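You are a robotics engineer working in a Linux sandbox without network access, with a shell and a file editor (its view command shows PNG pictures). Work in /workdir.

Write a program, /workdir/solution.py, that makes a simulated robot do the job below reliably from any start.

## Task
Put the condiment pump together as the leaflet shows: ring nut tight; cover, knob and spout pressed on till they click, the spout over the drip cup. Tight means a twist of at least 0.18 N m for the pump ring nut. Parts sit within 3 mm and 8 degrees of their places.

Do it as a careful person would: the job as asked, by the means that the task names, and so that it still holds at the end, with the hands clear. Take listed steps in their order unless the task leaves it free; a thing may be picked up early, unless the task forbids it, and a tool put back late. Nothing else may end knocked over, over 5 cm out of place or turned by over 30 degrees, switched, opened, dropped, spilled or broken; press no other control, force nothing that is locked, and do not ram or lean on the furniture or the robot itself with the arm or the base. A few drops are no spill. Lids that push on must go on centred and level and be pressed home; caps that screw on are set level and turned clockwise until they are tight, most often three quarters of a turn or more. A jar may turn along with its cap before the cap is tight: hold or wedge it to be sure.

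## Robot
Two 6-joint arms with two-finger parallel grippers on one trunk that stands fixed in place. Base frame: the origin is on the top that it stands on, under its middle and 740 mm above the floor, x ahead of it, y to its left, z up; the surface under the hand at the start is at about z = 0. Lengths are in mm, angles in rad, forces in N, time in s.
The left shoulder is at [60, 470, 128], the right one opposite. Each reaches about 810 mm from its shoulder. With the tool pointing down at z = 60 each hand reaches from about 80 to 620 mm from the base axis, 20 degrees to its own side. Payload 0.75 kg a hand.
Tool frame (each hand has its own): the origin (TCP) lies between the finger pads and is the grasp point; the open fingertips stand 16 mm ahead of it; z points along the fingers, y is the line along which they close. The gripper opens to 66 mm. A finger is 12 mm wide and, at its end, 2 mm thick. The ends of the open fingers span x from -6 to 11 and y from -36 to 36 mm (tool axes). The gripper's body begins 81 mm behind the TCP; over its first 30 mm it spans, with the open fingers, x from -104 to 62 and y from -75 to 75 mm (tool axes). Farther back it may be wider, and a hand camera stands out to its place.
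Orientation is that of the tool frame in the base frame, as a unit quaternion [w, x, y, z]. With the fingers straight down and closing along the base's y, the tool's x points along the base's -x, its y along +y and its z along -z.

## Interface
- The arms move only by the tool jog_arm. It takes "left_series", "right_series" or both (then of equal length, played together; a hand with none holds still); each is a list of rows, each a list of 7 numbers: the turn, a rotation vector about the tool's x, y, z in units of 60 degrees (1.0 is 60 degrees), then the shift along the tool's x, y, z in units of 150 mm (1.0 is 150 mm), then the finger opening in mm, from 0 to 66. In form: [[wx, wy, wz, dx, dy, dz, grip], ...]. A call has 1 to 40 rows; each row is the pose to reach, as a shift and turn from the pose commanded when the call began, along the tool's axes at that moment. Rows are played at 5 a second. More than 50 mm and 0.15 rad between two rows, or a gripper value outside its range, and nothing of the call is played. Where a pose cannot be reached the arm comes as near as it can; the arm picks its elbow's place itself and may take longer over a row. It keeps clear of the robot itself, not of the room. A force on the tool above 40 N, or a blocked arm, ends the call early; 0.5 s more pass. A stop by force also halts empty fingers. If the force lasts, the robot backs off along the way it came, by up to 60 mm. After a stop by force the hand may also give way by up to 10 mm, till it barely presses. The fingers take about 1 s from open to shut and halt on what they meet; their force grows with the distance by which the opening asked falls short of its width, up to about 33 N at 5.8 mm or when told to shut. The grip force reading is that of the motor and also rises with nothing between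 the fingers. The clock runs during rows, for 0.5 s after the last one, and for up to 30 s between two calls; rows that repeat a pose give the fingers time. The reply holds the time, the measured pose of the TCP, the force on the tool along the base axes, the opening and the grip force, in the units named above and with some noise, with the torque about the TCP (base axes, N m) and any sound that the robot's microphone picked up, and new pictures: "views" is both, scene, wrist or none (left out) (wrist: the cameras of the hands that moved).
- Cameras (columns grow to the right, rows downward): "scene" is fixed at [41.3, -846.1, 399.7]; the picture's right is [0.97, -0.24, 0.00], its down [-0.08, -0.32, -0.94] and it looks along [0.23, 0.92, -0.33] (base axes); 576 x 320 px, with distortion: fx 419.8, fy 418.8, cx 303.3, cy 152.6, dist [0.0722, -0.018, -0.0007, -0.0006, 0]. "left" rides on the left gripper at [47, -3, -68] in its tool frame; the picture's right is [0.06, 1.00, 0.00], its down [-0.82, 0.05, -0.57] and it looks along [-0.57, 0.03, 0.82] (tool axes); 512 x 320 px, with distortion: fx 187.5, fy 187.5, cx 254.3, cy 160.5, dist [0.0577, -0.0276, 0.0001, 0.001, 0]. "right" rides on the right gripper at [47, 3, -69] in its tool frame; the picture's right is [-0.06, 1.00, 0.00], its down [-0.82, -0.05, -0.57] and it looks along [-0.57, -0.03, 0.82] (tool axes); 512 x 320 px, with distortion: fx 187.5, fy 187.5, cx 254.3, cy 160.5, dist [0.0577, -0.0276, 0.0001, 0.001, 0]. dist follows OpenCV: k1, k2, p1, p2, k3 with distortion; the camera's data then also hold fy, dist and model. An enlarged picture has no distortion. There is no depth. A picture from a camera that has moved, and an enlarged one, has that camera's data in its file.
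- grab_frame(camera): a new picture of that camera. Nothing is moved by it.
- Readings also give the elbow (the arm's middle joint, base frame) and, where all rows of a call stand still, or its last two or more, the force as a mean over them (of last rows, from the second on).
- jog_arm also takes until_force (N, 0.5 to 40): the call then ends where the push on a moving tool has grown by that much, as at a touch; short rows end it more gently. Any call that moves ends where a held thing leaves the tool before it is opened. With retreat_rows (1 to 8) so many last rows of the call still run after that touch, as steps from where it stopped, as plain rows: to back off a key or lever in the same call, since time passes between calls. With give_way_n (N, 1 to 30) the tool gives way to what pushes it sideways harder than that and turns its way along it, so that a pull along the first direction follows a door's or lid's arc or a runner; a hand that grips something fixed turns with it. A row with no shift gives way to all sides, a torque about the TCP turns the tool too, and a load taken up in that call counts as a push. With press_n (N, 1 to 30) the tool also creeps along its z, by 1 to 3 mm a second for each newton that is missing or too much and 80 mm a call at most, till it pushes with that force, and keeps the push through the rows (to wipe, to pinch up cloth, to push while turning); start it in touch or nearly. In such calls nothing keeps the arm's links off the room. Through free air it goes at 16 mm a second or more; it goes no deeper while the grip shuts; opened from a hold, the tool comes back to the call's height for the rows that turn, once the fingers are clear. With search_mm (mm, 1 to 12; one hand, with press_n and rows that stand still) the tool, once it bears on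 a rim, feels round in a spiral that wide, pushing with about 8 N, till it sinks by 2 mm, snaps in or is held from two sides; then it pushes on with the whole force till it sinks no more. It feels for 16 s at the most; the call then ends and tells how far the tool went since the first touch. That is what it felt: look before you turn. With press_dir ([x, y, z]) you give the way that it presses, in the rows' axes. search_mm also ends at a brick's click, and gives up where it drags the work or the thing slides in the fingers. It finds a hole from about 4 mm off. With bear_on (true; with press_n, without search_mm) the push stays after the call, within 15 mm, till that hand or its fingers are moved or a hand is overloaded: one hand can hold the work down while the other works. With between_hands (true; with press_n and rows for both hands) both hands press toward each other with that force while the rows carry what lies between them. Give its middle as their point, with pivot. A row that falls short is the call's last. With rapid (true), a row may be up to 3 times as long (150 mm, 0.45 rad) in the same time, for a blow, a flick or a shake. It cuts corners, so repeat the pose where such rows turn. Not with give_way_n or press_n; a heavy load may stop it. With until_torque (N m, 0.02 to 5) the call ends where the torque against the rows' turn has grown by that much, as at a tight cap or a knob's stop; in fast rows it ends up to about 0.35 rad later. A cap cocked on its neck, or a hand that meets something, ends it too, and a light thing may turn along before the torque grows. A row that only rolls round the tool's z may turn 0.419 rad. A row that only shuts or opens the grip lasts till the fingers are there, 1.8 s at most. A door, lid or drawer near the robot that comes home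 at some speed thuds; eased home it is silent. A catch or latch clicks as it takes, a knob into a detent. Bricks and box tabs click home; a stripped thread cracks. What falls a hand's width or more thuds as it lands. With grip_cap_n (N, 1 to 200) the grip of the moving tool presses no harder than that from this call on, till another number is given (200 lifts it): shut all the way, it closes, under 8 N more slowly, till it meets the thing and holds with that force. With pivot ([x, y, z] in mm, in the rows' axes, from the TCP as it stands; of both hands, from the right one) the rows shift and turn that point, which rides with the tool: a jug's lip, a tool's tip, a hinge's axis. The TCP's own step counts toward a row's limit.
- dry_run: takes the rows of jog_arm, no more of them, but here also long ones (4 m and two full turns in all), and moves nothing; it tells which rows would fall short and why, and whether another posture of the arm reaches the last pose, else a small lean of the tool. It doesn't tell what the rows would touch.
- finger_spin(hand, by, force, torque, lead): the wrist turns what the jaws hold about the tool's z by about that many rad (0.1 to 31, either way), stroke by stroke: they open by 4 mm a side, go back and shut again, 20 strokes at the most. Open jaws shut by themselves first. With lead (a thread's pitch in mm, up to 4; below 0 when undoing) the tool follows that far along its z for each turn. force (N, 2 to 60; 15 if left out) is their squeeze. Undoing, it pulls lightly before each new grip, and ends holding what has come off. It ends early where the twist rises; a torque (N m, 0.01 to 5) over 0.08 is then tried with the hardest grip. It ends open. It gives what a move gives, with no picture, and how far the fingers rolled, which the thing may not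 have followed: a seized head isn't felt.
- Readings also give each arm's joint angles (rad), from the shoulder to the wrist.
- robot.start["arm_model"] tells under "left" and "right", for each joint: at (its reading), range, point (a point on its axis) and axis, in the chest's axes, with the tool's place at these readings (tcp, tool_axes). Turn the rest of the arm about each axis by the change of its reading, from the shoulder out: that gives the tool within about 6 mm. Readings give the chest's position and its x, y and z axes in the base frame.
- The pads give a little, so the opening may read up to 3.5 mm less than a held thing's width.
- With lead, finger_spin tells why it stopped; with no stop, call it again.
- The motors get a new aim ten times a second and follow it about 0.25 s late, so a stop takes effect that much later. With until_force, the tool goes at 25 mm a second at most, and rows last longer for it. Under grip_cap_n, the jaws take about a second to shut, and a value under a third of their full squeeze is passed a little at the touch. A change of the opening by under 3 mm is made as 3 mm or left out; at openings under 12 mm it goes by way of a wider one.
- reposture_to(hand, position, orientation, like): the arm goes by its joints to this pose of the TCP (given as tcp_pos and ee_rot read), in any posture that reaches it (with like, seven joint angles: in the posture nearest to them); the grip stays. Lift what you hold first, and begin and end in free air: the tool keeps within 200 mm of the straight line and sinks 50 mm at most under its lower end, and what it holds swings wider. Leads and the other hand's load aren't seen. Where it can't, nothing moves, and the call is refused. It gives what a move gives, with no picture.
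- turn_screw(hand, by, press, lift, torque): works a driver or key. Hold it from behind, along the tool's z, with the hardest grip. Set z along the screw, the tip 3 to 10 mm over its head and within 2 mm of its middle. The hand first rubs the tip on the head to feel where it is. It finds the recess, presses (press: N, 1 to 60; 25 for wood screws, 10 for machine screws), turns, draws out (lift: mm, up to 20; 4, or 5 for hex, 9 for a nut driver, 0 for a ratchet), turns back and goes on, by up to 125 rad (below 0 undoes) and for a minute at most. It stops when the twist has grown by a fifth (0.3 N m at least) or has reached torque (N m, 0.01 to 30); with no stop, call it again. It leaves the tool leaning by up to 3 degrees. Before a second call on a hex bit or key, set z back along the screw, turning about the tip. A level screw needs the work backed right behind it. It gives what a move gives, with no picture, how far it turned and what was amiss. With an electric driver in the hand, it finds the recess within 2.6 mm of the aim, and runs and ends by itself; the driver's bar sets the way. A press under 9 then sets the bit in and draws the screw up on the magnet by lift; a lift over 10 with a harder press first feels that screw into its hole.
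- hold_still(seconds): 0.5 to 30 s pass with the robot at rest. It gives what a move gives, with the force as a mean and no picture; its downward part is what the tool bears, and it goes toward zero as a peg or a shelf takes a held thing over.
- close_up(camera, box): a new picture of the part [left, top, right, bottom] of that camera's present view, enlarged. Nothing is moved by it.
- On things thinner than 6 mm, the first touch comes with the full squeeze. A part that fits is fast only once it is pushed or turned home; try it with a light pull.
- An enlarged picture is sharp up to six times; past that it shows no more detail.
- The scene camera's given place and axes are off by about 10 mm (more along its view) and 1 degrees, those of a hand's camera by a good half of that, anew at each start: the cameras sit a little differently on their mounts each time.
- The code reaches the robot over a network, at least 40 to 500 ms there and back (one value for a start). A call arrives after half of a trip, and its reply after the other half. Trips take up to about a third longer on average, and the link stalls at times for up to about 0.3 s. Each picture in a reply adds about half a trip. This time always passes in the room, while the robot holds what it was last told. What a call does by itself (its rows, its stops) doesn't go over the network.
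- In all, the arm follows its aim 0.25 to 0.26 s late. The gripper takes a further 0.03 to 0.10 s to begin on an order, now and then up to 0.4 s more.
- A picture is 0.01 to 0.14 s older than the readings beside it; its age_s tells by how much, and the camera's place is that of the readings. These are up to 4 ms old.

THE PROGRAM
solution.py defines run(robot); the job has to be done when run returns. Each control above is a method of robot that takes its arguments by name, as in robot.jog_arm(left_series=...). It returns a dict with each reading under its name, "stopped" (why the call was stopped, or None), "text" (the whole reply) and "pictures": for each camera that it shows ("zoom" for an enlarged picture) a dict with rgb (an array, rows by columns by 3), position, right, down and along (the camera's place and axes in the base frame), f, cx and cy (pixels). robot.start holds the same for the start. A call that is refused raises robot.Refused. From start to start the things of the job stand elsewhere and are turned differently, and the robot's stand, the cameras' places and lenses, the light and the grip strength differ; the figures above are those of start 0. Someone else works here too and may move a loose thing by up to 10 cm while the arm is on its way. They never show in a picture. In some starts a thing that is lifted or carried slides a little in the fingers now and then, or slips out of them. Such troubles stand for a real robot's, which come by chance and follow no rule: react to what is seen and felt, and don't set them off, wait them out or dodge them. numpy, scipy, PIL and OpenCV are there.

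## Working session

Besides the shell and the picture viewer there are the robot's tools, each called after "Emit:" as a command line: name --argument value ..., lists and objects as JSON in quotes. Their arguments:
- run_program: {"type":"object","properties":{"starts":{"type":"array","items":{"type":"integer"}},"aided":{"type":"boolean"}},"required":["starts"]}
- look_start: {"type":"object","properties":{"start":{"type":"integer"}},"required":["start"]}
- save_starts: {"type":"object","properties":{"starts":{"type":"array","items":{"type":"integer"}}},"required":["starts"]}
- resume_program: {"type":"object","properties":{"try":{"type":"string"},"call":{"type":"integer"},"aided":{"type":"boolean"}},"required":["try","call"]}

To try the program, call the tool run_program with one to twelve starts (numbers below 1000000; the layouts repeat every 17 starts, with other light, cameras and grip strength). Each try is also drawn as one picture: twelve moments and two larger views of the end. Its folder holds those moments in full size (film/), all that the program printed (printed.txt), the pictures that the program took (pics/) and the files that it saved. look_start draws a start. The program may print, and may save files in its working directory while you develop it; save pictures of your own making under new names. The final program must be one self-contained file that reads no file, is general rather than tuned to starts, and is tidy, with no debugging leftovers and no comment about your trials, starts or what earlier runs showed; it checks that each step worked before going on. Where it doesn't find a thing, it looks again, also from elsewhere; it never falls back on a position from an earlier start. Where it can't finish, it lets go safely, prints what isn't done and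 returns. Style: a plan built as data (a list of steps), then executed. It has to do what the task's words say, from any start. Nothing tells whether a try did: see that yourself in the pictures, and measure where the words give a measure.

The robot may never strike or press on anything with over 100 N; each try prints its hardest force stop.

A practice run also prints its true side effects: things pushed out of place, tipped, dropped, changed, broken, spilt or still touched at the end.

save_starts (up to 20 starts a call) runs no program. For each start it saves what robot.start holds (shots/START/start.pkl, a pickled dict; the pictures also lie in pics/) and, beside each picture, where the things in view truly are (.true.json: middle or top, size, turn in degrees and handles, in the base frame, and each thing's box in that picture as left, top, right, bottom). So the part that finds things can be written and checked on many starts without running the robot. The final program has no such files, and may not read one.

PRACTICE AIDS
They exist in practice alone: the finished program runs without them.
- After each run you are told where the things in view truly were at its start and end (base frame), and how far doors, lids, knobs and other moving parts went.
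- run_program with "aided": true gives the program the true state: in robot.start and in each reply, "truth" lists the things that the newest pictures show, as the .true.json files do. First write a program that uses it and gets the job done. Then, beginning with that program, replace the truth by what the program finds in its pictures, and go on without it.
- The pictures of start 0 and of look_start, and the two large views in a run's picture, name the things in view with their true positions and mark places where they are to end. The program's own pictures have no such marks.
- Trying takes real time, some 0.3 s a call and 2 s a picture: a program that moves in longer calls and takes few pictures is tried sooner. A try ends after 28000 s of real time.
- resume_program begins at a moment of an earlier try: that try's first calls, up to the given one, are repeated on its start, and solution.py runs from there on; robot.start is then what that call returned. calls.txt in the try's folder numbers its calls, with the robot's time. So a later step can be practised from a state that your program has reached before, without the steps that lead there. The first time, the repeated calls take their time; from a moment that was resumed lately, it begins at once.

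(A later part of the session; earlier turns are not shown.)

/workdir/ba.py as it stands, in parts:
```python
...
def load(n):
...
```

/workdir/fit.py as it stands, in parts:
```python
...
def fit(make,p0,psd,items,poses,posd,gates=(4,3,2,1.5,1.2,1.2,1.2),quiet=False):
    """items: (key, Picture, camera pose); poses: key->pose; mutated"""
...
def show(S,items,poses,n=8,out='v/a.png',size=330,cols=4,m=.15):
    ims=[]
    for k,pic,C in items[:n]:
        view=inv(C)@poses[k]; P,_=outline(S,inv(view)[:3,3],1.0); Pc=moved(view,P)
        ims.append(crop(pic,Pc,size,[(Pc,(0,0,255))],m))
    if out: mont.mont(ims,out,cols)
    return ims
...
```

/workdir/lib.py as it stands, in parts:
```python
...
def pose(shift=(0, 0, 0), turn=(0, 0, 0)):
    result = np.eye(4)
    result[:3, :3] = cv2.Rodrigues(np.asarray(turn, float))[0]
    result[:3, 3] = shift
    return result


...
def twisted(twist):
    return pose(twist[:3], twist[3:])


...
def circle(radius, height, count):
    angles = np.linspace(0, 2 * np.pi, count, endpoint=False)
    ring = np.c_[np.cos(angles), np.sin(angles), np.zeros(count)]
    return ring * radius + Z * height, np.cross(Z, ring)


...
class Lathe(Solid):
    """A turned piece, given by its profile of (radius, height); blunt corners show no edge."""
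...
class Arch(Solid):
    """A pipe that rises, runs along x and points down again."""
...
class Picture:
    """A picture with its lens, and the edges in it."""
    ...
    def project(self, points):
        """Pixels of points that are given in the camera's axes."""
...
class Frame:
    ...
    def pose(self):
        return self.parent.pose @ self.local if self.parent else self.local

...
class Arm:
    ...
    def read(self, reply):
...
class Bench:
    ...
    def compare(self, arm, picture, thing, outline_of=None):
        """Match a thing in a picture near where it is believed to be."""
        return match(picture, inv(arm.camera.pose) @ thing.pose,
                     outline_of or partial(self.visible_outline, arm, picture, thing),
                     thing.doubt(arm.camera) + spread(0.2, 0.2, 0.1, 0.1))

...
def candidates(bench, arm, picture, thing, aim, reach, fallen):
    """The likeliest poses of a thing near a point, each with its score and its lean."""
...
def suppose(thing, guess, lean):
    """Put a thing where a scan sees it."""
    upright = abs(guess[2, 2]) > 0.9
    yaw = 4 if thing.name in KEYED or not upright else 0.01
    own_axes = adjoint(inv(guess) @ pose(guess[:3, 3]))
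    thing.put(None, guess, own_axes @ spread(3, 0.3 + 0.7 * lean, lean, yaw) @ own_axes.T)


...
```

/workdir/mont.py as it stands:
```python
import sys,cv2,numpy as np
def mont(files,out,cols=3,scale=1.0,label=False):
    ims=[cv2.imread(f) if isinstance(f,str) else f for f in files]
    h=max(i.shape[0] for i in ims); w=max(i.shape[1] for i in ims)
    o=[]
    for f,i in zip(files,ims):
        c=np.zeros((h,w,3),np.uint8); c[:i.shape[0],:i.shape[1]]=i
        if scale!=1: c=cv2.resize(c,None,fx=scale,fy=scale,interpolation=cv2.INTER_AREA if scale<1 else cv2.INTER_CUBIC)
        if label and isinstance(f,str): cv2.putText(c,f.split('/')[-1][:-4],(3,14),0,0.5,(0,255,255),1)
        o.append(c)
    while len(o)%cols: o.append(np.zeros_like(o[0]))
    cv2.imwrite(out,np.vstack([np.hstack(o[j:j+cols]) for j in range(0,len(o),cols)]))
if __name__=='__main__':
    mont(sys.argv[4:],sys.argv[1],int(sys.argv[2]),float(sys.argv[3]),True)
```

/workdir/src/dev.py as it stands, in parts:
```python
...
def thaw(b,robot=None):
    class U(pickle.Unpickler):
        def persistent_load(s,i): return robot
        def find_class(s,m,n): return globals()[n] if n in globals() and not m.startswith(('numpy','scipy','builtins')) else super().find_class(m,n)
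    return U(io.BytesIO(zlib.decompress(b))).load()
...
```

Emit:
run_program --starts '[10,7]' --aided true

```text
start 10: the program ran to its end; ended at 309 s after 172 calls; force stops 0; side effects: none; picture: runs/013_start10/film.png
truly, at the start (base frame, mm): pump jar middle [367.0, 7.0, 56.0], turned -78.0 degrees; pump barrel middle [417.0, 416.0, 62.0], turned 34.0 degrees; valve ball middle [175.0, 177.0, 19.0], turned -142.0 degrees; pump spring middle [462.0, 363.0, 32.0], turned -99.0 degrees; pump plunger middle [382.0, -220.0, 49.0], turned 90.0 degrees; portion collar middle [290.0, -391.0, 12.0], turned -46.0 degrees; drip cup middle [322.0, -305.0, 19.0], turned 90.0 degrees; pump cover middle [272.0, 265.0, 20.0], turned -55.0 degrees; pump ring nut middle [74.0, -182.0, 13.0], turned 127.0 degrees; pump knob middle [180.0, -341.0, 18.0], turned -117.0 degrees; pump spout middle [384.0, -455.0, 9.0], turned 54.0 degrees; green drying tray middle [327.0, -295.0, 8.0], turned -90.0 degrees; condiment pump leaflet middle [597.0, 10.0, 133.0], turned -90.0 degrees; blue drying tray middle [327.0, 315.0, 15.0], turned -90.0 degrees
truly, at the end (base frame, mm): pump jar middle [367.0, 7.0, 56.0], turned -78.0 degrees; valve ball middle [175.0, 177.0, 19.0], turned -142.0 degrees; pump spring middle [462.0, 363.0, 32.0], turned -99.0 degrees; pump plunger middle [382.0, -220.0, 49.0], turned 90.0 degrees; portion collar middle [290.0, -391.0, 12.0], turned -46.0 degrees; drip cup middle [322.0, -305.0, 19.0], turned 90.0 degrees; pump cover middle [272.0, 265.0, 20.0], turned -55.0 degrees; pump ring nut middle [74.0, -182.0, 13.0], turned 127.0 degrees; pump knob middle [180.0, -341.0, 18.0], turned -117.0 degrees; pump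 spout middle [384.0, -455.0, 9.0], turned 54.0 degrees; blue drying tray middle [327.0, 315.0, 15.0], turned -90.0 degrees; green drying tray middle [327.0, -295.0, 8.0], turned -90.0 degrees
end 172 167

start 7: the program ran to its end; ended at 246 s after 172 calls; force stops 0; side effects: none; picture: runs/013_start7/film.png
truly, at the start (base frame, mm): pump jar middle [288.0, 84.0, 56.0], turned -72.0 degrees; pump barrel middle [456.0, 284.0, 62.0], turned -141.0 degrees; valve ball middle [229.0, 471.0, 11.0], turned 104.0 degrees; pump spring middle [452.0, 410.0, 32.0], turned 173.0 degrees; pump plunger middle [353.0, -170.0, 49.0], turned 84.0 degrees; portion collar middle [377.0, -307.0, 12.0], turned 130.0 degrees; drip cup middle [309.0, -222.0, 19.0], turned -22.0 degrees; pump cover middle [272.0, 315.0, 20.0], turned -55.0 degrees; pump ring nut middle [209.0, -156.0, 17.0], turned -96.0 degrees; pump knob middle [192.0, -274.0, 18.0], turned 16.0 degrees; pump spout middle [303.0, -388.0, 14.0], turned -120.0 degrees; green drying tray middle [291.0, -239.0, 8.0], turned -96.0 degrees; condiment pump leaflet middle [597.0, 60.0, 133.0], turned -90.0 degrees; blue drying tray middle [327.0, 365.0, 15.0], turned -90.0 degrees
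truly, at the end (base frame, mm): pump jar middle [288.0, 84.0, 56.0], turned -72.0 degrees; pump barrel middle [456.0, 284.0, 62.0], turned -141.0 degrees; valve ball middle [229.0, 471.0, 11.0], turned 104.0 degrees; pump spring middle [452.0, 410.0, 32.0], turned 173.0 degrees; pump plunger middle [353.0, -170.0, 49.0], turned 84.0 degrees; portion collar middle [377.0, -307.0, 12.0], turned 130.0 degrees; drip cup middle [309.0, -222.0, 19.0], turned -22.0 degrees; pump cover middle [272.0, 315.0, 20.0], turned -55.0 degrees; pump ring nut middle [209.0, -156.0, 17.0], turned -96.0 degrees; pump knob middle [192.0, -274.0, 18.0], turned 16.0 degrees; pump spout middle [303.0, -388.0, 14.0], turned -120.0 degrees; blue drying tray middle [327.0, 365.0, 15.0], turned -90.0 degrees; green drying tray middle [291.0, -239.0, 8.0], turned -96.0 degrees
end 172 154
```

```bash
cd /workdir; for n in 10 7; do grep -v match runs/013_start$n/log.txt | sed 's/CAND //; s/score //; s/second //' | awk '{printf "%s | ", $0} NR%3==0{print ""}' | cut -c1-420; echo; done
```

```text
[34] est-truth [0.29 3.38 2.  ] truth [327.0, 315.0, 15.0] tilt 0 yaw -90.0 est tilt 0.0 yaw 90.3 age 0 | [34] arm left off [-0.44 -0.25  0.38  2.1  -0.82 -0.49] sag [ 0.   -0.02  0.06 -0.27 -0.22  0.  ] mount [ 55.48  -4.94 -76.02] sd [6.65 1.74 0.49] [0.21 0.16 1.29] play [1. 1. 1. 1. 1. 1.] | [64] est-truth [-1.29  1.88  2.  ] truth [327.0, -295.0, 8.0] tilt 0 yaw -90.0 est tilt 0.0 yaw 91.4 age 0 | 
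[64] arm right off [ 0.1  -0.17  0.06  1.87 -0.81  1.3 ] sag [ 0.   -0.03  0.06  0.3  -0.31  0.  ] mount [ 36.07   7.19 -66.92] sd [7.16 1.77 0.6 ] [0.23 0.16 1.32] play [1. 1. 1. 1. 1. 1.] | [69] 0 jar 0.72 0.48 q 0.82 err 2.31 t 1.82 ov 33 | [69] est-truth [1.24 3.5  5.52] truth [367.0, 7.0, 56.0] tilt 0 yaw -78.0 est tilt 0.0 yaw -77.4 age 0 | 
[73] 1 cover 0.43 0.41 q 0.29 err 206.76 t 0.10 ov 35 | [74] 1 barrel 0.38 0.38 q 0.21 err 254.65 t 0.04 ov 36 | [75] 1 spring 0.94 0.75 q 0.72 err 2.46 t 0.05 ov 37 | 
[76] 1 ball 0.95 0.93 q 0.53 err 349.37 t 0.03 ov 38 | [80] 2 cover 0.46 0.45 q 0.27 err 189.78 t 0.13 ov 40 | [81] 2 barrel 0.75 0.55 q 0.82 err 4.44 t 0.04 ov 41 | 
[82] 2 spring 0.91 0.74 q 0.76 err 3.43 t 0.05 ov 42 | [83] 2 ball 0.94 0.92 q 0.61 err 351.73 t 0.02 ov 43 | [87] 3 cover 0.52 0.41 q 0.81 err 5.39 t 0.21 ov 45 | 
[88] 3 barrel 0.43 0.42 q 0.39 err 121.08 t 0.07 ov 46 | [89] 3 spring 0.63 0.59 q 0.46 err 103.29 t 0.08 ov 47 | [90] 3 ball 0.79 0.78 q 0.44 err 128.55 t 0.04 ov 48 | 
[94] 4 cover 0.68 0.41 q 0.76 err 1.41 t 0.15 ov 50 | [95] 4 barrel 0.42 0.41 q 0.31 err 272.61 t 0.07 ov 51 | [96] 4 spring 0.59 0.56 q 0.24 err 260.02 t 0.07 ov 52 | 
[97] 4 ball 0.97 0.69 q 0.67 err 6.74 t 0.04 ov 53 | [101] 5 cover 0.44 0.43 q 0.85 err 1.35 t 0.15 ov 55 | [102] 5 barrel 0.42 0.40 q 0.23 err 302.60 t 0.05 ov 56 | 
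[103] 5 spring 0.55 0.54 q 0.24 err 276.03 t 0.06 ov 57 | [104] 5 ball 0.96 0.83 q 0.68 err 11.26 t 0.04 ov 58 | [109] 6 cover 0.67 0.59 q 0.82 err 2.48 t 0.16 ov 60 | 
[110] 6 barrel 0.45 0.42 q 0.29 err 252.63 t 0.06 ov 61 | [111] 6 spring 0.62 0.61 q 0.00 err 389.01 t 0.07 ov 61 | [112] 6 ball 0.89 0.81 q 0.33 err 89.67 t 0.04 ov 62 | 
[114] arm left off [-0.47 -0.22  0.    2.03 -0.83 -0.3 ] sag [ 0.    0.03  0.12 -0.31 -0.34  0.  ] mount [ 55.46  -4.98 -76.  ] sd [1.37 1.45 0.6 ] [0.14 0.15 0.4 ] play [1. 1. 1. 1. 1. 1.] | [123] 1 nut 0.38 0.34 q 0.19 err 322.60 t 0.05 ov 66 | [124] 1 knob 0.49 0.47 q 0.26 err 233.77 t 0.02 ov 67 | 
[125] 1 plunger 0.93 0.76 q 0.79 err 4.73 t 0.05 ov 68 | [126] 1 spout 0.72 0.66 q 0.47 err 254.82 t 3.52 ov 69 | [130] 2 cup 0.81 0.40 q 0.87 err 4.76 t 0.04 ov 71 | 
[131] 2 nut 0.61 0.40 q 0.31 err 424.07 t 0.03 ov 72 | [132] 2 knob 0.51 0.51 q 0.00 err 324.75 t 0.02 ov 72 | [133] 2 plunger 0.63 0.59 q 0.34 err 235.70 t 0.05 ov 73 | 
[134] 2 collar 0.48 0.48 q 0.19 err 106.69 t 0.01 ov 74 | [135] 2 spout 0.71 0.69 q 0.43 err 7.25 t 3.83 ov 75 | [139] 3 cup 0.94 0.59 q 0.93 err 4.76 t 0.04 ov 77 | 
[140] 3 nut 0.72 0.50 q 0.36 err 419.52 t 0.04 ov 78 | [141] 3 knob 0.75 0.69 q 0.73 err 1.13 t 0.04 ov 79 | [142] 3 plunger 0.53 0.51 q 0.38 err 227.31 t 0.08 ov 80 | 
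[143] 3 collar 0.96 0.57 q 0.90 err 3.39 t 0.01 ov 81 | [144] 3 spout 0.80 0.75 q 0.54 err 1.13 t 6.27 ov 82 | [148] 4 cup 0.89 0.43 q 0.89 err 3.34 t 0.03 ov 84 | 
[149] 4 nut 0.39 0.35 q 0.29 err 374.09 t 0.03 ov 85 | [150] 4 knob 0.52 0.49 q 0.23 err 230.03 t 0.02 ov 86 | [151] 4 plunger 0.82 0.67 q 0.80 err 4.73 t 0.08 ov 87 | 
[152] 4 collar 0.52 0.47 q 0.21 err 110.30 t 0.01 ov 88 | [153] 4 spout 0.74 0.69 q 0.54 err 248.34 t 5.94 ov 89 | [157] 5 nut 0.93 0.64 q 0.85 err 3.96 t 0.06 ov 91 | 
[158] 5 knob 0.74 0.59 q 0.35 err 170.50 t 0.03 ov 92 | [159] 5 plunger 0.43 0.42 q 0.32 err 374.52 t 0.08 ov 93 | [160] 5 spout 0.61 0.59 q 0.33 err 609.82 t 5.87 ov 94 | 
[165] 6 cup 0.98 0.61 q 0.96 err 4.26 t 0.04 ov 96 | [166] 6 nut 0.68 0.49 q 0.92 err 1.13 t 0.05 ov 97 | [167] 6 knob 0.90 0.64 q 0.73 err 4.73 t 0.04 ov 98 | 
[168] 6 plunger 0.40 0.39 q 0.20 err 300.43 t 0.08 ov 99 | [169] 6 collar 0.52 0.51 q 0.25 err 83.75 t 0.01 ov 100 | [170] 6 spout 0.63 0.59 q 0.57 err 435.70 t 5.54 ov 101 | 
[172] arm right off [-0.57 -0.15 -0.27  2.04 -0.96  1.57] sag [ 0.   -0.01  0.15  0.07 -0.19 -0.  ] mount [ 36.13   7.04 -66.93] sd [1.2  1.1  0.62] [0.14 0.15 0.27] play [1. 1. 1. 1. 1. 1.] | 

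[33] est-truth [2.05 6.27 2.  ] truth [327.0, 365.0, 15.0] tilt 0 yaw -90.0 est tilt 0.0 yaw 92.0 age 0 | [33] arm left off [ 2.28 -0.33  0.11 -2.66  0.23  4.44] sag [ 0.   -0.    0.02 -0.15 -0.01  0.  ] mount [ 49.75  -3.79 -70.34] sd [6.22 1.9  0.52] [0.21 0.16 1.22] play [1. 1. 1. 1. 1. 1.] | [63] est-truth [-2.78  6.47  2.  ] truth [291.0, -239.0, 8.0] tilt 0 yaw -96.0 est tilt 0.0 yaw 85.7 age 0 | 
[63] arm right off [ 1.47 -0.68  0.02  1.01 -1.38  2.3 ] sag [ 0.    0.01  0.08 -0.14  0.02 -0.  ] mount [ 44.95   4.86 -71.47] sd [5.89 2.45 0.56] [0.22 0.18 1.16] play [1. 1. 1. 1. 1. 1.] | [68] 0 jar 0.67 0.45 q 0.67 err 61.51 t 1.67 ov 33 | [68] est-truth [ 54.78 -14.81   5.49] truth [288.0, 84.0, 56.0] tilt 0 yaw -72.0 est tilt 0.0 yaw 19.8 age 0 | 
[72] 1 cover 0.42 0.40 q 0.23 err 196.32 t 0.08 ov 35 | [73] 1 barrel 0.69 0.50 q 0.76 err 11.98 t 0.04 ov 36 | [74] 1 spring 0.93 0.76 q 0.70 err 11.48 t 0.05 ov 37 | 
[75] 1 ball 0.95 0.95 q 0.65 err 266.32 t 0.02 ov 38 | [79] 2 cover 0.48 0.43 q 0.25 err 190.25 t 0.15 ov 40 | [80] 2 barrel 0.55 0.40 q 0.28 err 169.03 t 0.05 ov 41 | 
[81] 2 spring 0.94 0.81 q 0.73 err 9.52 t 0.04 ov 42 | [82] 2 ball 0.93 0.93 q 0.59 err 252.06 t 0.02 ov 43 | [86] 3 cover 0.58 0.46 q 0.81 err 5.66 t 0.22 ov 45 | 
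[87] 3 barrel 0.37 0.34 q 0.20 err 259.92 t 0.08 ov 46 | [88] 3 spring 0.69 0.58 q 0.47 err 57.81 t 0.08 ov 47 | [89] 3 ball 0.97 0.95 q 0.99 err 2.27 t 0.04 ov 48 | 
[93] 4 cover 0.74 0.41 q 0.78 err 6.62 t 0.15 ov 50 | [94] 4 barrel 0.44 0.41 q 0.26 err 276.84 t 0.07 ov 51 | [95] 4 spring 0.56 0.56 q 0.29 err 211.08 t 0.07 ov 52 | 
[96] 4 ball 0.65 0.63 q 0.35 err 146.81 t 0.03 ov 53 | [100] 5 cover 0.47 0.42 q 0.85 err 4.47 t 0.16 ov 55 | [101] 5 barrel 0.40 0.38 q 0.18 err 283.01 t 0.06 ov 56 | 
[102] 5 spring 0.54 0.53 q 0.00 err 528.51 t 0.06 ov 56 | [103] 5 ball 0.86 0.69 q 0.26 err 180.20 t 0.04 ov 57 | [109] 6 cover 0.54 0.50 q 0.83 err 6.65 t 0.20 ov 59 | 
[110] 6 barrel 0.47 0.39 q 0.29 err 314.42 t 0.07 ov 60 | [111] 6 spring 0.58 0.53 q 0.26 err 221.46 t 0.07 ov 61 | [112] 6 ball 0.96 0.88 q 0.96 err 3.06 t 0.02 ov 62 | 
[115] arm left off [ 2.46 -0.06  0.08 -2.76  0.39  4.92] sag [ 0.    0.   -0.07 -0.23 -0.19 -0.  ] mount [ 49.74  -3.68 -70.3 ] sd [1.31 1.55 0.61] [0.14 0.14 0.46] play [1. 1. 1. 1. 1. 1.] | [124] 1 cup 0.60 0.50 q 0.90 err 6.31 t 0.04 ov 66 | [125] 1 nut 0.39 0.37 q 0.16 err 156.24 t 0.01 ov 67 | 
[126] 1 knob 0.53 0.50 q 0.00 err 308.41 t 0.01 ov 67 | [127] 1 plunger 0.93 0.77 q 0.80 err 8.28 t 0.05 ov 68 | [128] 1 collar 0.48 0.48 q 0.23 err 99.37 t 0.01 ov 69 | 
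[129] 1 spout 0.82 0.69 q 0.45 err 246.07 t 3.86 ov 70 | [133] 2 cup 0.89 0.44 q 0.86 err 7.60 t 0.04 ov 72 | [134] 2 nut 0.45 0.37 q 0.22 err 247.61 t 0.03 ov 73 | 
[135] 2 knob 0.54 0.50 q 0.00 err 310.41 t 0.02 ov 73 | [136] 2 plunger 0.58 0.54 q 0.23 err 223.38 t 0.06 ov 74 | [137] 2 collar 0.95 0.59 q 0.89 err 4.79 t 0.01 ov 75 | 
[138] 2 spout 0.75 0.66 q 0.41 err 80.29 t 4.44 ov 76 | [142] 3 cup 0.97 0.62 q 0.95 err 5.82 t 0.04 ov 78 | [143] 3 nut 0.48 0.43 q 0.17 err 259.77 t 0.04 ov 79 | 
[144] 3 knob 0.78 0.60 q 0.64 err 6.27 t 0.03 ov 80 | [145] 3 plunger 0.58 0.55 q 0.23 err 235.91 t 0.07 ov 81 | [146] 3 collar 0.97 0.64 q 0.97 err 7.20 t 0.01 ov 82 | 
[147] 3 spout 0.69 0.69 q 0.67 err 6.27 t 6.10 ov 83 | [151] 4 cup 0.88 0.43 q 0.85 err 6.31 t 0.03 ov 85 | [152] 4 nut 0.89 0.55 q 0.85 err 3.26 t 0.03 ov 86 | 
[153] 4 knob 0.70 0.60 q 0.34 err 279.70 t 0.03 ov 87 | [154] 4 plunger 0.48 0.42 q 0.23 err 201.11 t 0.07 ov 88 | [155] 4 collar 0.53 0.49 q 0.18 err 115.22 t 0.01 ov 89 | 
[156] 4 spout 0.62 0.61 q 0.21 err 423.00 t 5.21 ov 90 | [160] 5 nut 0.91 0.41 q 0.85 err 4.47 t 0.06 ov 92 | [161] 5 knob 0.70 0.57 q 0.33 err 280.11 t 0.03 ov 93 | 
[162] 5 plunger 0.43 0.43 q 0.25 err 224.25 t 0.08 ov 94 | [163] 5 spout 0.55 0.53 q 0.31 err 293.34 t 5.99 ov 95 | [167] 6 nut 0.95 0.50 q 0.91 err 5.78 t 0.07 ov 97 | 
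[168] 6 knob 0.74 0.68 q 0.67 err 5.46 t 0.03 ov 98 | [169] 6 plunger 0.45 0.44 q 0.21 err 231.84 t 0.08 ov 99 | [170] 6 spout 0.59 0.58 q 0.29 err 399.30 t 6.25 ov 100 | 
[172] arm right off [-0.09 -0.6  -0.2   1.01 -1.4   2.19] sag [ 0.    0.01  0.12 -0.14 -0.13 -0.  ] mount [ 44.97   4.77 -71.44] sd [1.18 1.14 0.62] [0.16 0.15 0.29] play [1. 1. 1. 1. 1. 1.] | 
```

```bash
cd /workdir; rm -f v/a.png; f(){ r=$1; shift; for i in "$@"; do ls runs/$r/ov/$(printf %04d $i)_*; done; }; python3 mont.py v/a.png 3 0.88 $(f 013_start10 43 53 58 75 82 89 101 33) $(f 013_start7 33 38 70 83)
```

```text
(no output)
```

View /workdir/v/a.png

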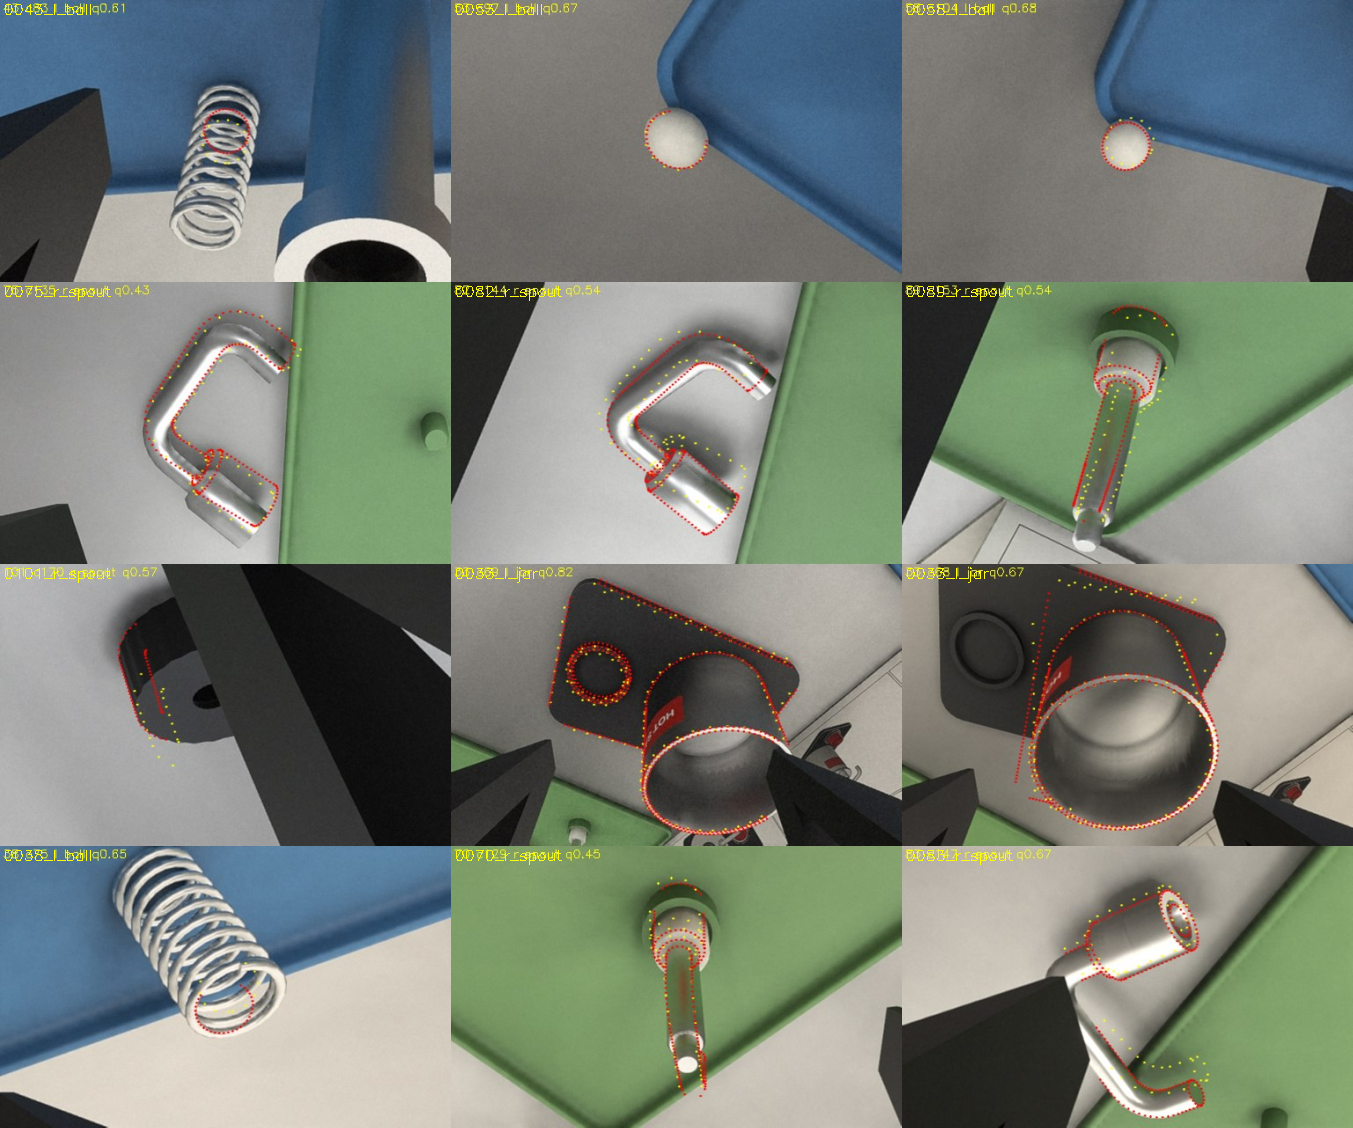

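```bash
cd /workdir; ls runs/013_start10/pics | sed -n '150,156p'; cat runs/013_start10/pics/$(ls runs/013_start10/pics | grep json | tail -1); sed -n '133,137p' runs/013_start10/calls.txt | cut -c1-200
cat > on.py <<'EOF'
"""offline access to logged dev runs"""
import os; os.environ['OMP_NUM_THREADS']='1'
import json,glob,mont,sys
exec(open('/workdir/lib.py').read()+'\n'+open('/workdir/src/dev.py').read())
def pic_of(run,call):
    f=glob.glob(f'/workdir/runs/{run}/pics/{call:03d}_*.png')[0]; j=f[:-4]+'.json'
    d=json.load(open(j)); d['rgb']=cv2.imread(f)[...,::-1].copy(); return Picture(d)
def crop(pic,pts,size=300,ptsets=(),m=0.25):
    u=pic.project(pts); c=(u.max(0)+u.min(0))/2; h=(u.max(0)-u.min(0)).max()*(0.5+m); s=size/2/h
    A=np.array([[s,0,size/2-s*c[0]],[0,s,size/2-s*c[1]]])
    im=cv2.warpAffine(pic.rgb[...,::-1].copy(),A,(size,size),flags=cv2.INTER_CUBIC)
    for P,col in ptsets:
        for v in pic.project(P)@A[:,:2].T+A[:,2]: cv2.circle(im,(int(v[0]*8),int(v[1]*8)),6,col,-1,cv2.LINE_AA,3)
    return im
EOF
```

```text
143_right.png
144_zoom.json
144_zoom.png
145_zoom.json
145_zoom.png
148_right.json
148_right.png
{"position": [61.6, -486.6, 246.0], "right": [-0.8605, 0.5093, -0.0073], "down": [0.3558, 0.6112, 0.707], "along": [0.3645, 0.6058, -0.7072], "f": 1136.4, "cx": -225.1, "cy": 123.8, "age_s": 0.04}133 231.0 s close_up
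134 231.7 s close_up
135 236.2 s close_up
136 240.3 s jog_arm
137 240.7 s grab_frame
```

```bash
cd /workdir; ls runs/013_start10/pics/*.png | wc -l; ls runs/013_start10/pics/1[34]*.png runs/013_start7/pics/14*.png | tr '\n' ' '; cat > t5.py <<'EOF'
from on import *
import fit as F
items=[];poses={}
for run,view,call,init in (('013_start10',9,135,0),('013_start10',10,144,0),('013_start7',10,147,0)):
    data,truth=pickle.load(open(f'runs/{run}/data.pkl','rb')); b,wide,pic=thaw(data[view]['state']); arm=b.arms[1]; th=b.things['spout']
    z=pic_of(run,call)
    if call!=135:
        c=candidates(b,arm,pic,th,data[view]['aim'],190,False); suppose(th,*c[0][1:]); f=b.compare(arm,z,th); poses[run]=th.pose@twisted(f.twist); print(poses[run].round(2))
    items.append((run,z,arm.camera.pose))
items=items[1:]
make=lambda p:[F.Lathe([(p[9],p[10]),(p[0],p[10]),(p[0],p[1]),(p[2],p[3]),(p[8],p[3])]),F.Arch(p[8],p[3],p[4],p[5],p[6],p[7])]
p0=np.array([9.35,25.7,7.5,28.5,51.7,56,29.7,12.1,4.65,6,0])+.013
ims=F.show(make(p0),items,poses,out=None,size=650,m=.08)
p,q=F.fit(make,p0,[.1,1,.3,1,.1,.3,2,1,.1,1,3],items,poses,[2,2,2,.1,.1,.1],gates=(6,5,5,4,4,3,3,2,2,1.5,1.2,1.2))
ims+=F.show(make(p),items,poses,out=None,size=650,m=.08); mont.mont(ims,'v/a.png',2)
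for k in poses: print(poses[k].round(2))
EOF
rm -f v/a.png; python3 t5.py
```

```text
121
runs/013_start10/pics/132_left.png runs/013_start10/pics/133_zoom.png runs/013_start10/pics/134_zoom.png runs/013_start10/pics/135_zoom.png runs/013_start10/pics/136_zoom.png runs/013_start10/pics/137_zoom.png runs/013_start10/pics/143_right.png runs/013_start10/pics/144_zoom.png runs/013_start10/pics/145_zoom.png runs/013_start10/pics/148_right.png runs/013_start10/pics/149_zoom.png runs/013_start7/pics/141_right.png runs/013_start7/pics/142_zoom.png runs/013_start7/pics/143_zoom.png runs/013_start7/pics/145_right.png runs/013_start7/pics/146_zoom.png runs/013_start7/pics/147_zoom.png runs/013_start7/pics/148_zoom.png runs/013_start7/pics/149_zoom.png [[  -0.95    0.1    -0.3   418.73]
 [   0.31    0.13   -0.94 -446.88]
 [  -0.05   -0.99   -0.16   12.35]
 [   0.      0.      0.      1.  ]]Traceback (most recent call last):
  File "/workdir/t5.py", line 8, in <module>
    c=candidates(b,arm,pic,th,data[view]['aim'],190,False); suppose(th,*c[0][1:]); f=b.compare(arm,z,th); poses[run]=th.pose@twisted(f.twist); print(poses[run].round(2))
                                                                                                                                     ^^^^^^^
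AttributeError: 'NoneType' object has no attribute 'twist'
```

View /workdir/v/a.png

```text
The path /workdir/v/a.png does not exist. Please provide a valid path.
```

```bash
cd /workdir; cat >> on.py <<'EOF'
def last_zoom(run,pic):
    fs=sorted(glob.glob(f'/workdir/runs/{run}/pics/*.png')); pos=None; out=None
    for f in fs:
        d=json.load(open(f[:-4]+'.json'))
        if pos is None and abs(d['f']-pic.focal[0])<.01 and abs(d['cx']-pic.middle[0])<.01 and np.array_equal(cv2.imread(f)[...,::-1],pic.rgb): pos=np.array(d['position'])
        if pos is not None and norm(pos-d['position'])<3: out=f
    return pic_of(run,int(os.path.basename(out)[:3]))
EOF
sed -i 's/z=pic_of(run,call)/z=last_zoom(run,pic)/; s/^items=items\[1:\]/items=items[::-1]/' t5.py; sed -i 's/poses,out=None,size=650,m=.08/poses,out=None,size=450,m=.08/g; s/.v\/a.png.,2)/"v\/a.png",3)/' t5.py; rm -f v/a.png; python3 t5.py
```

```text
[[  -0.87    0.16   -0.47  427.39]
 [   0.49    0.18   -0.85 -440.63]
 [  -0.06   -0.97   -0.24   15.75]
 [   0.      0.      0.      1.  ]]
[[   0.5    -0.09    0.86  269.84]
 [   0.85   -0.15   -0.51 -391.99]
 [   0.17    0.99    0.     12.99]
 [   0.      0.      0.      1.  ]]
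q 0.698 p [ 9.35 26.9   7.47 28.27 51.71 55.07 29.51 11.46  4.6   6.34  0.7 ]
[[  -0.83    0.11   -0.54  421.2 ]
 [   0.55    0.15   -0.82 -441.44]
 [  -0.02   -0.98   -0.18   20.44]
 [   0.      0.      0.      1.  ]]
[[   0.49   -0.1     0.86  268.85]
 [   0.85   -0.17   -0.5  -391.83]
 [   0.2     0.98    0.     13.61]
 [   0.      0.      0.      1.  ]]
```

View /workdir/v/a.png

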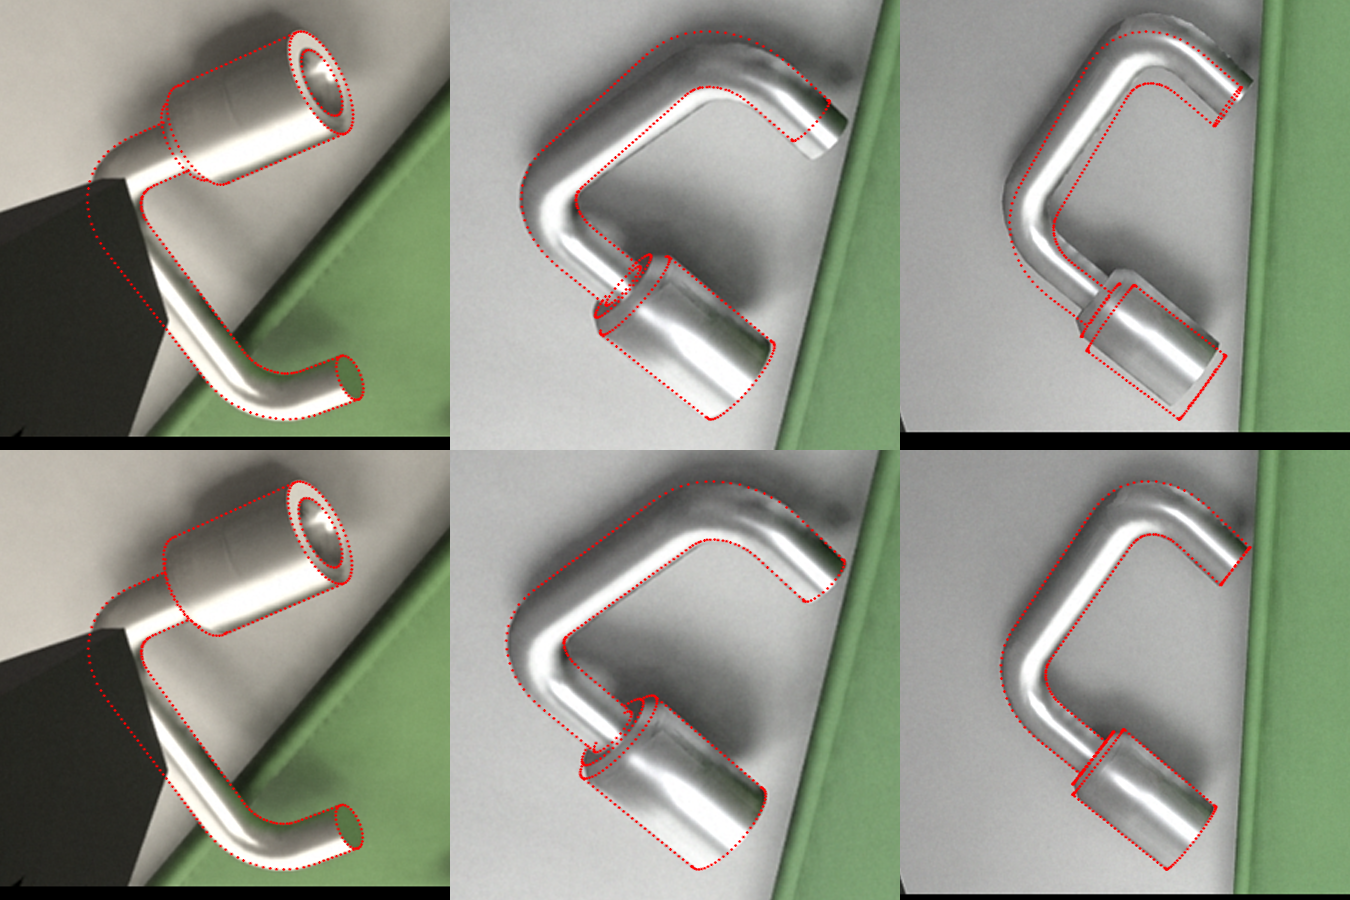

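```bash
cd /workdir && ls -la . src && wc -l src/*.py
```

```text
.:
total 240
drwxr-xr-x  9 agent agent  4096 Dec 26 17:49 .
drwxr-xr-x 22 root  root   4096 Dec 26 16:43 ..
-rw-r--r--  1 agent agent  3511 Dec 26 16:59 ba.py
-rw-r--r--  1 agent agent  3907 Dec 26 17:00 ba2.py
-rw-r--r--  1 agent agent  1434 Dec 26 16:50 base0.py
-rw-r--r--  1 agent agent   406 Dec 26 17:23 build.py
-rw-r--r--  1 agent agent  1011 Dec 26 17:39 fake.py
-rw-r--r--  1 agent agent  2666 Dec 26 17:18 fing.py
-rw-r--r--  1 agent agent  1967 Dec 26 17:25 fit.py
-rw-r--r--  1 agent agent  1749 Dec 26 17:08 fr.py
-rw-r--r--  1 agent agent  2224 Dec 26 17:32 kin.py
-rw-r--r--  1 agent agent 51377 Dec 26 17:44 lib.py
-rw-r--r--  1 agent agent   190 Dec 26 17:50 log.txt
-rw-r--r--  1 agent agent   804 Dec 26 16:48 mont.py
-rw-r--r--  1 agent agent  1547 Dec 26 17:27 off.py
-rw-r--r--  1 agent agent  1268 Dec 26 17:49 on.py
drwxr-xr-x  2 agent agent  4096 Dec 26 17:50 ov
drwxr-xr-x  2 agent agent  4096 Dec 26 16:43 pics
-rw-r--r--  1 agent agent  1016 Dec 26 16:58 rect.py
-rw-r--r--  1 agent agent   859 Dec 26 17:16 rect2.py
drwxr-xr-x 32 agent agent  4096 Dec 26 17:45 runs
drwxr-xr-x 19 agent agent  4096 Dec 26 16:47 shots
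-rw-r--r--  1 agent agent 57952 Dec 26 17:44 solution.py
drwxr-xr-x  2 agent agent  4096 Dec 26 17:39 src
drwxr-xr-x  3 agent agent  4096 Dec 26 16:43 start0
-rw-r--r--  1 agent agent   518 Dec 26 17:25 t1.py
-rw-r--r--  1 agent agent   992 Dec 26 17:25 t2.py
-rw-r--r--  1 agent agent  1291 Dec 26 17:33 t3.py
-rw-r--r--  1 agent agent   903 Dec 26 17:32 t4.py
-rw-r--r--  1 agent agent  1058 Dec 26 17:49 t5.py
drwxr-xr-x  2 agent agent  4096 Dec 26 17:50 v
-rw-r--r--  1 agent agent  6235 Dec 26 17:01 vis0.py

src:
total 84
drwxr-xr-x 2 agent agent  4096 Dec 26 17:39 .
drwxr-xr-x 9 agent agent  4096 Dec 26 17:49 ..
-rw-r--r-- 1 agent agent  4726 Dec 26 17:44 dev.py
-rw-r--r-- 1 agent agent 12354 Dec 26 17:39 p1_shapes.py
-rw-r--r-- 1 agent agent  8763 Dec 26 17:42 p2_vision.py
-rw-r--r-- 1 agent agent 12330 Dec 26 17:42 p3_belief.py
-rw-r--r-- 1 agent agent 10580 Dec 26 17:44 p4_bench.py
-rw-r--r-- 1 agent agent  7350 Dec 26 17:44 p5_search.py
-rw-r--r-- 1 agent agent  1846 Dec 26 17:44 x1.py
   79 src/dev.py
  302 src/p1_shapes.py
  188 src/p2_vision.py
  267 src/p3_belief.py
  205 src/p4_bench.py
  153 src/p5_search.py
   29 src/x1.py
 1223 total
```

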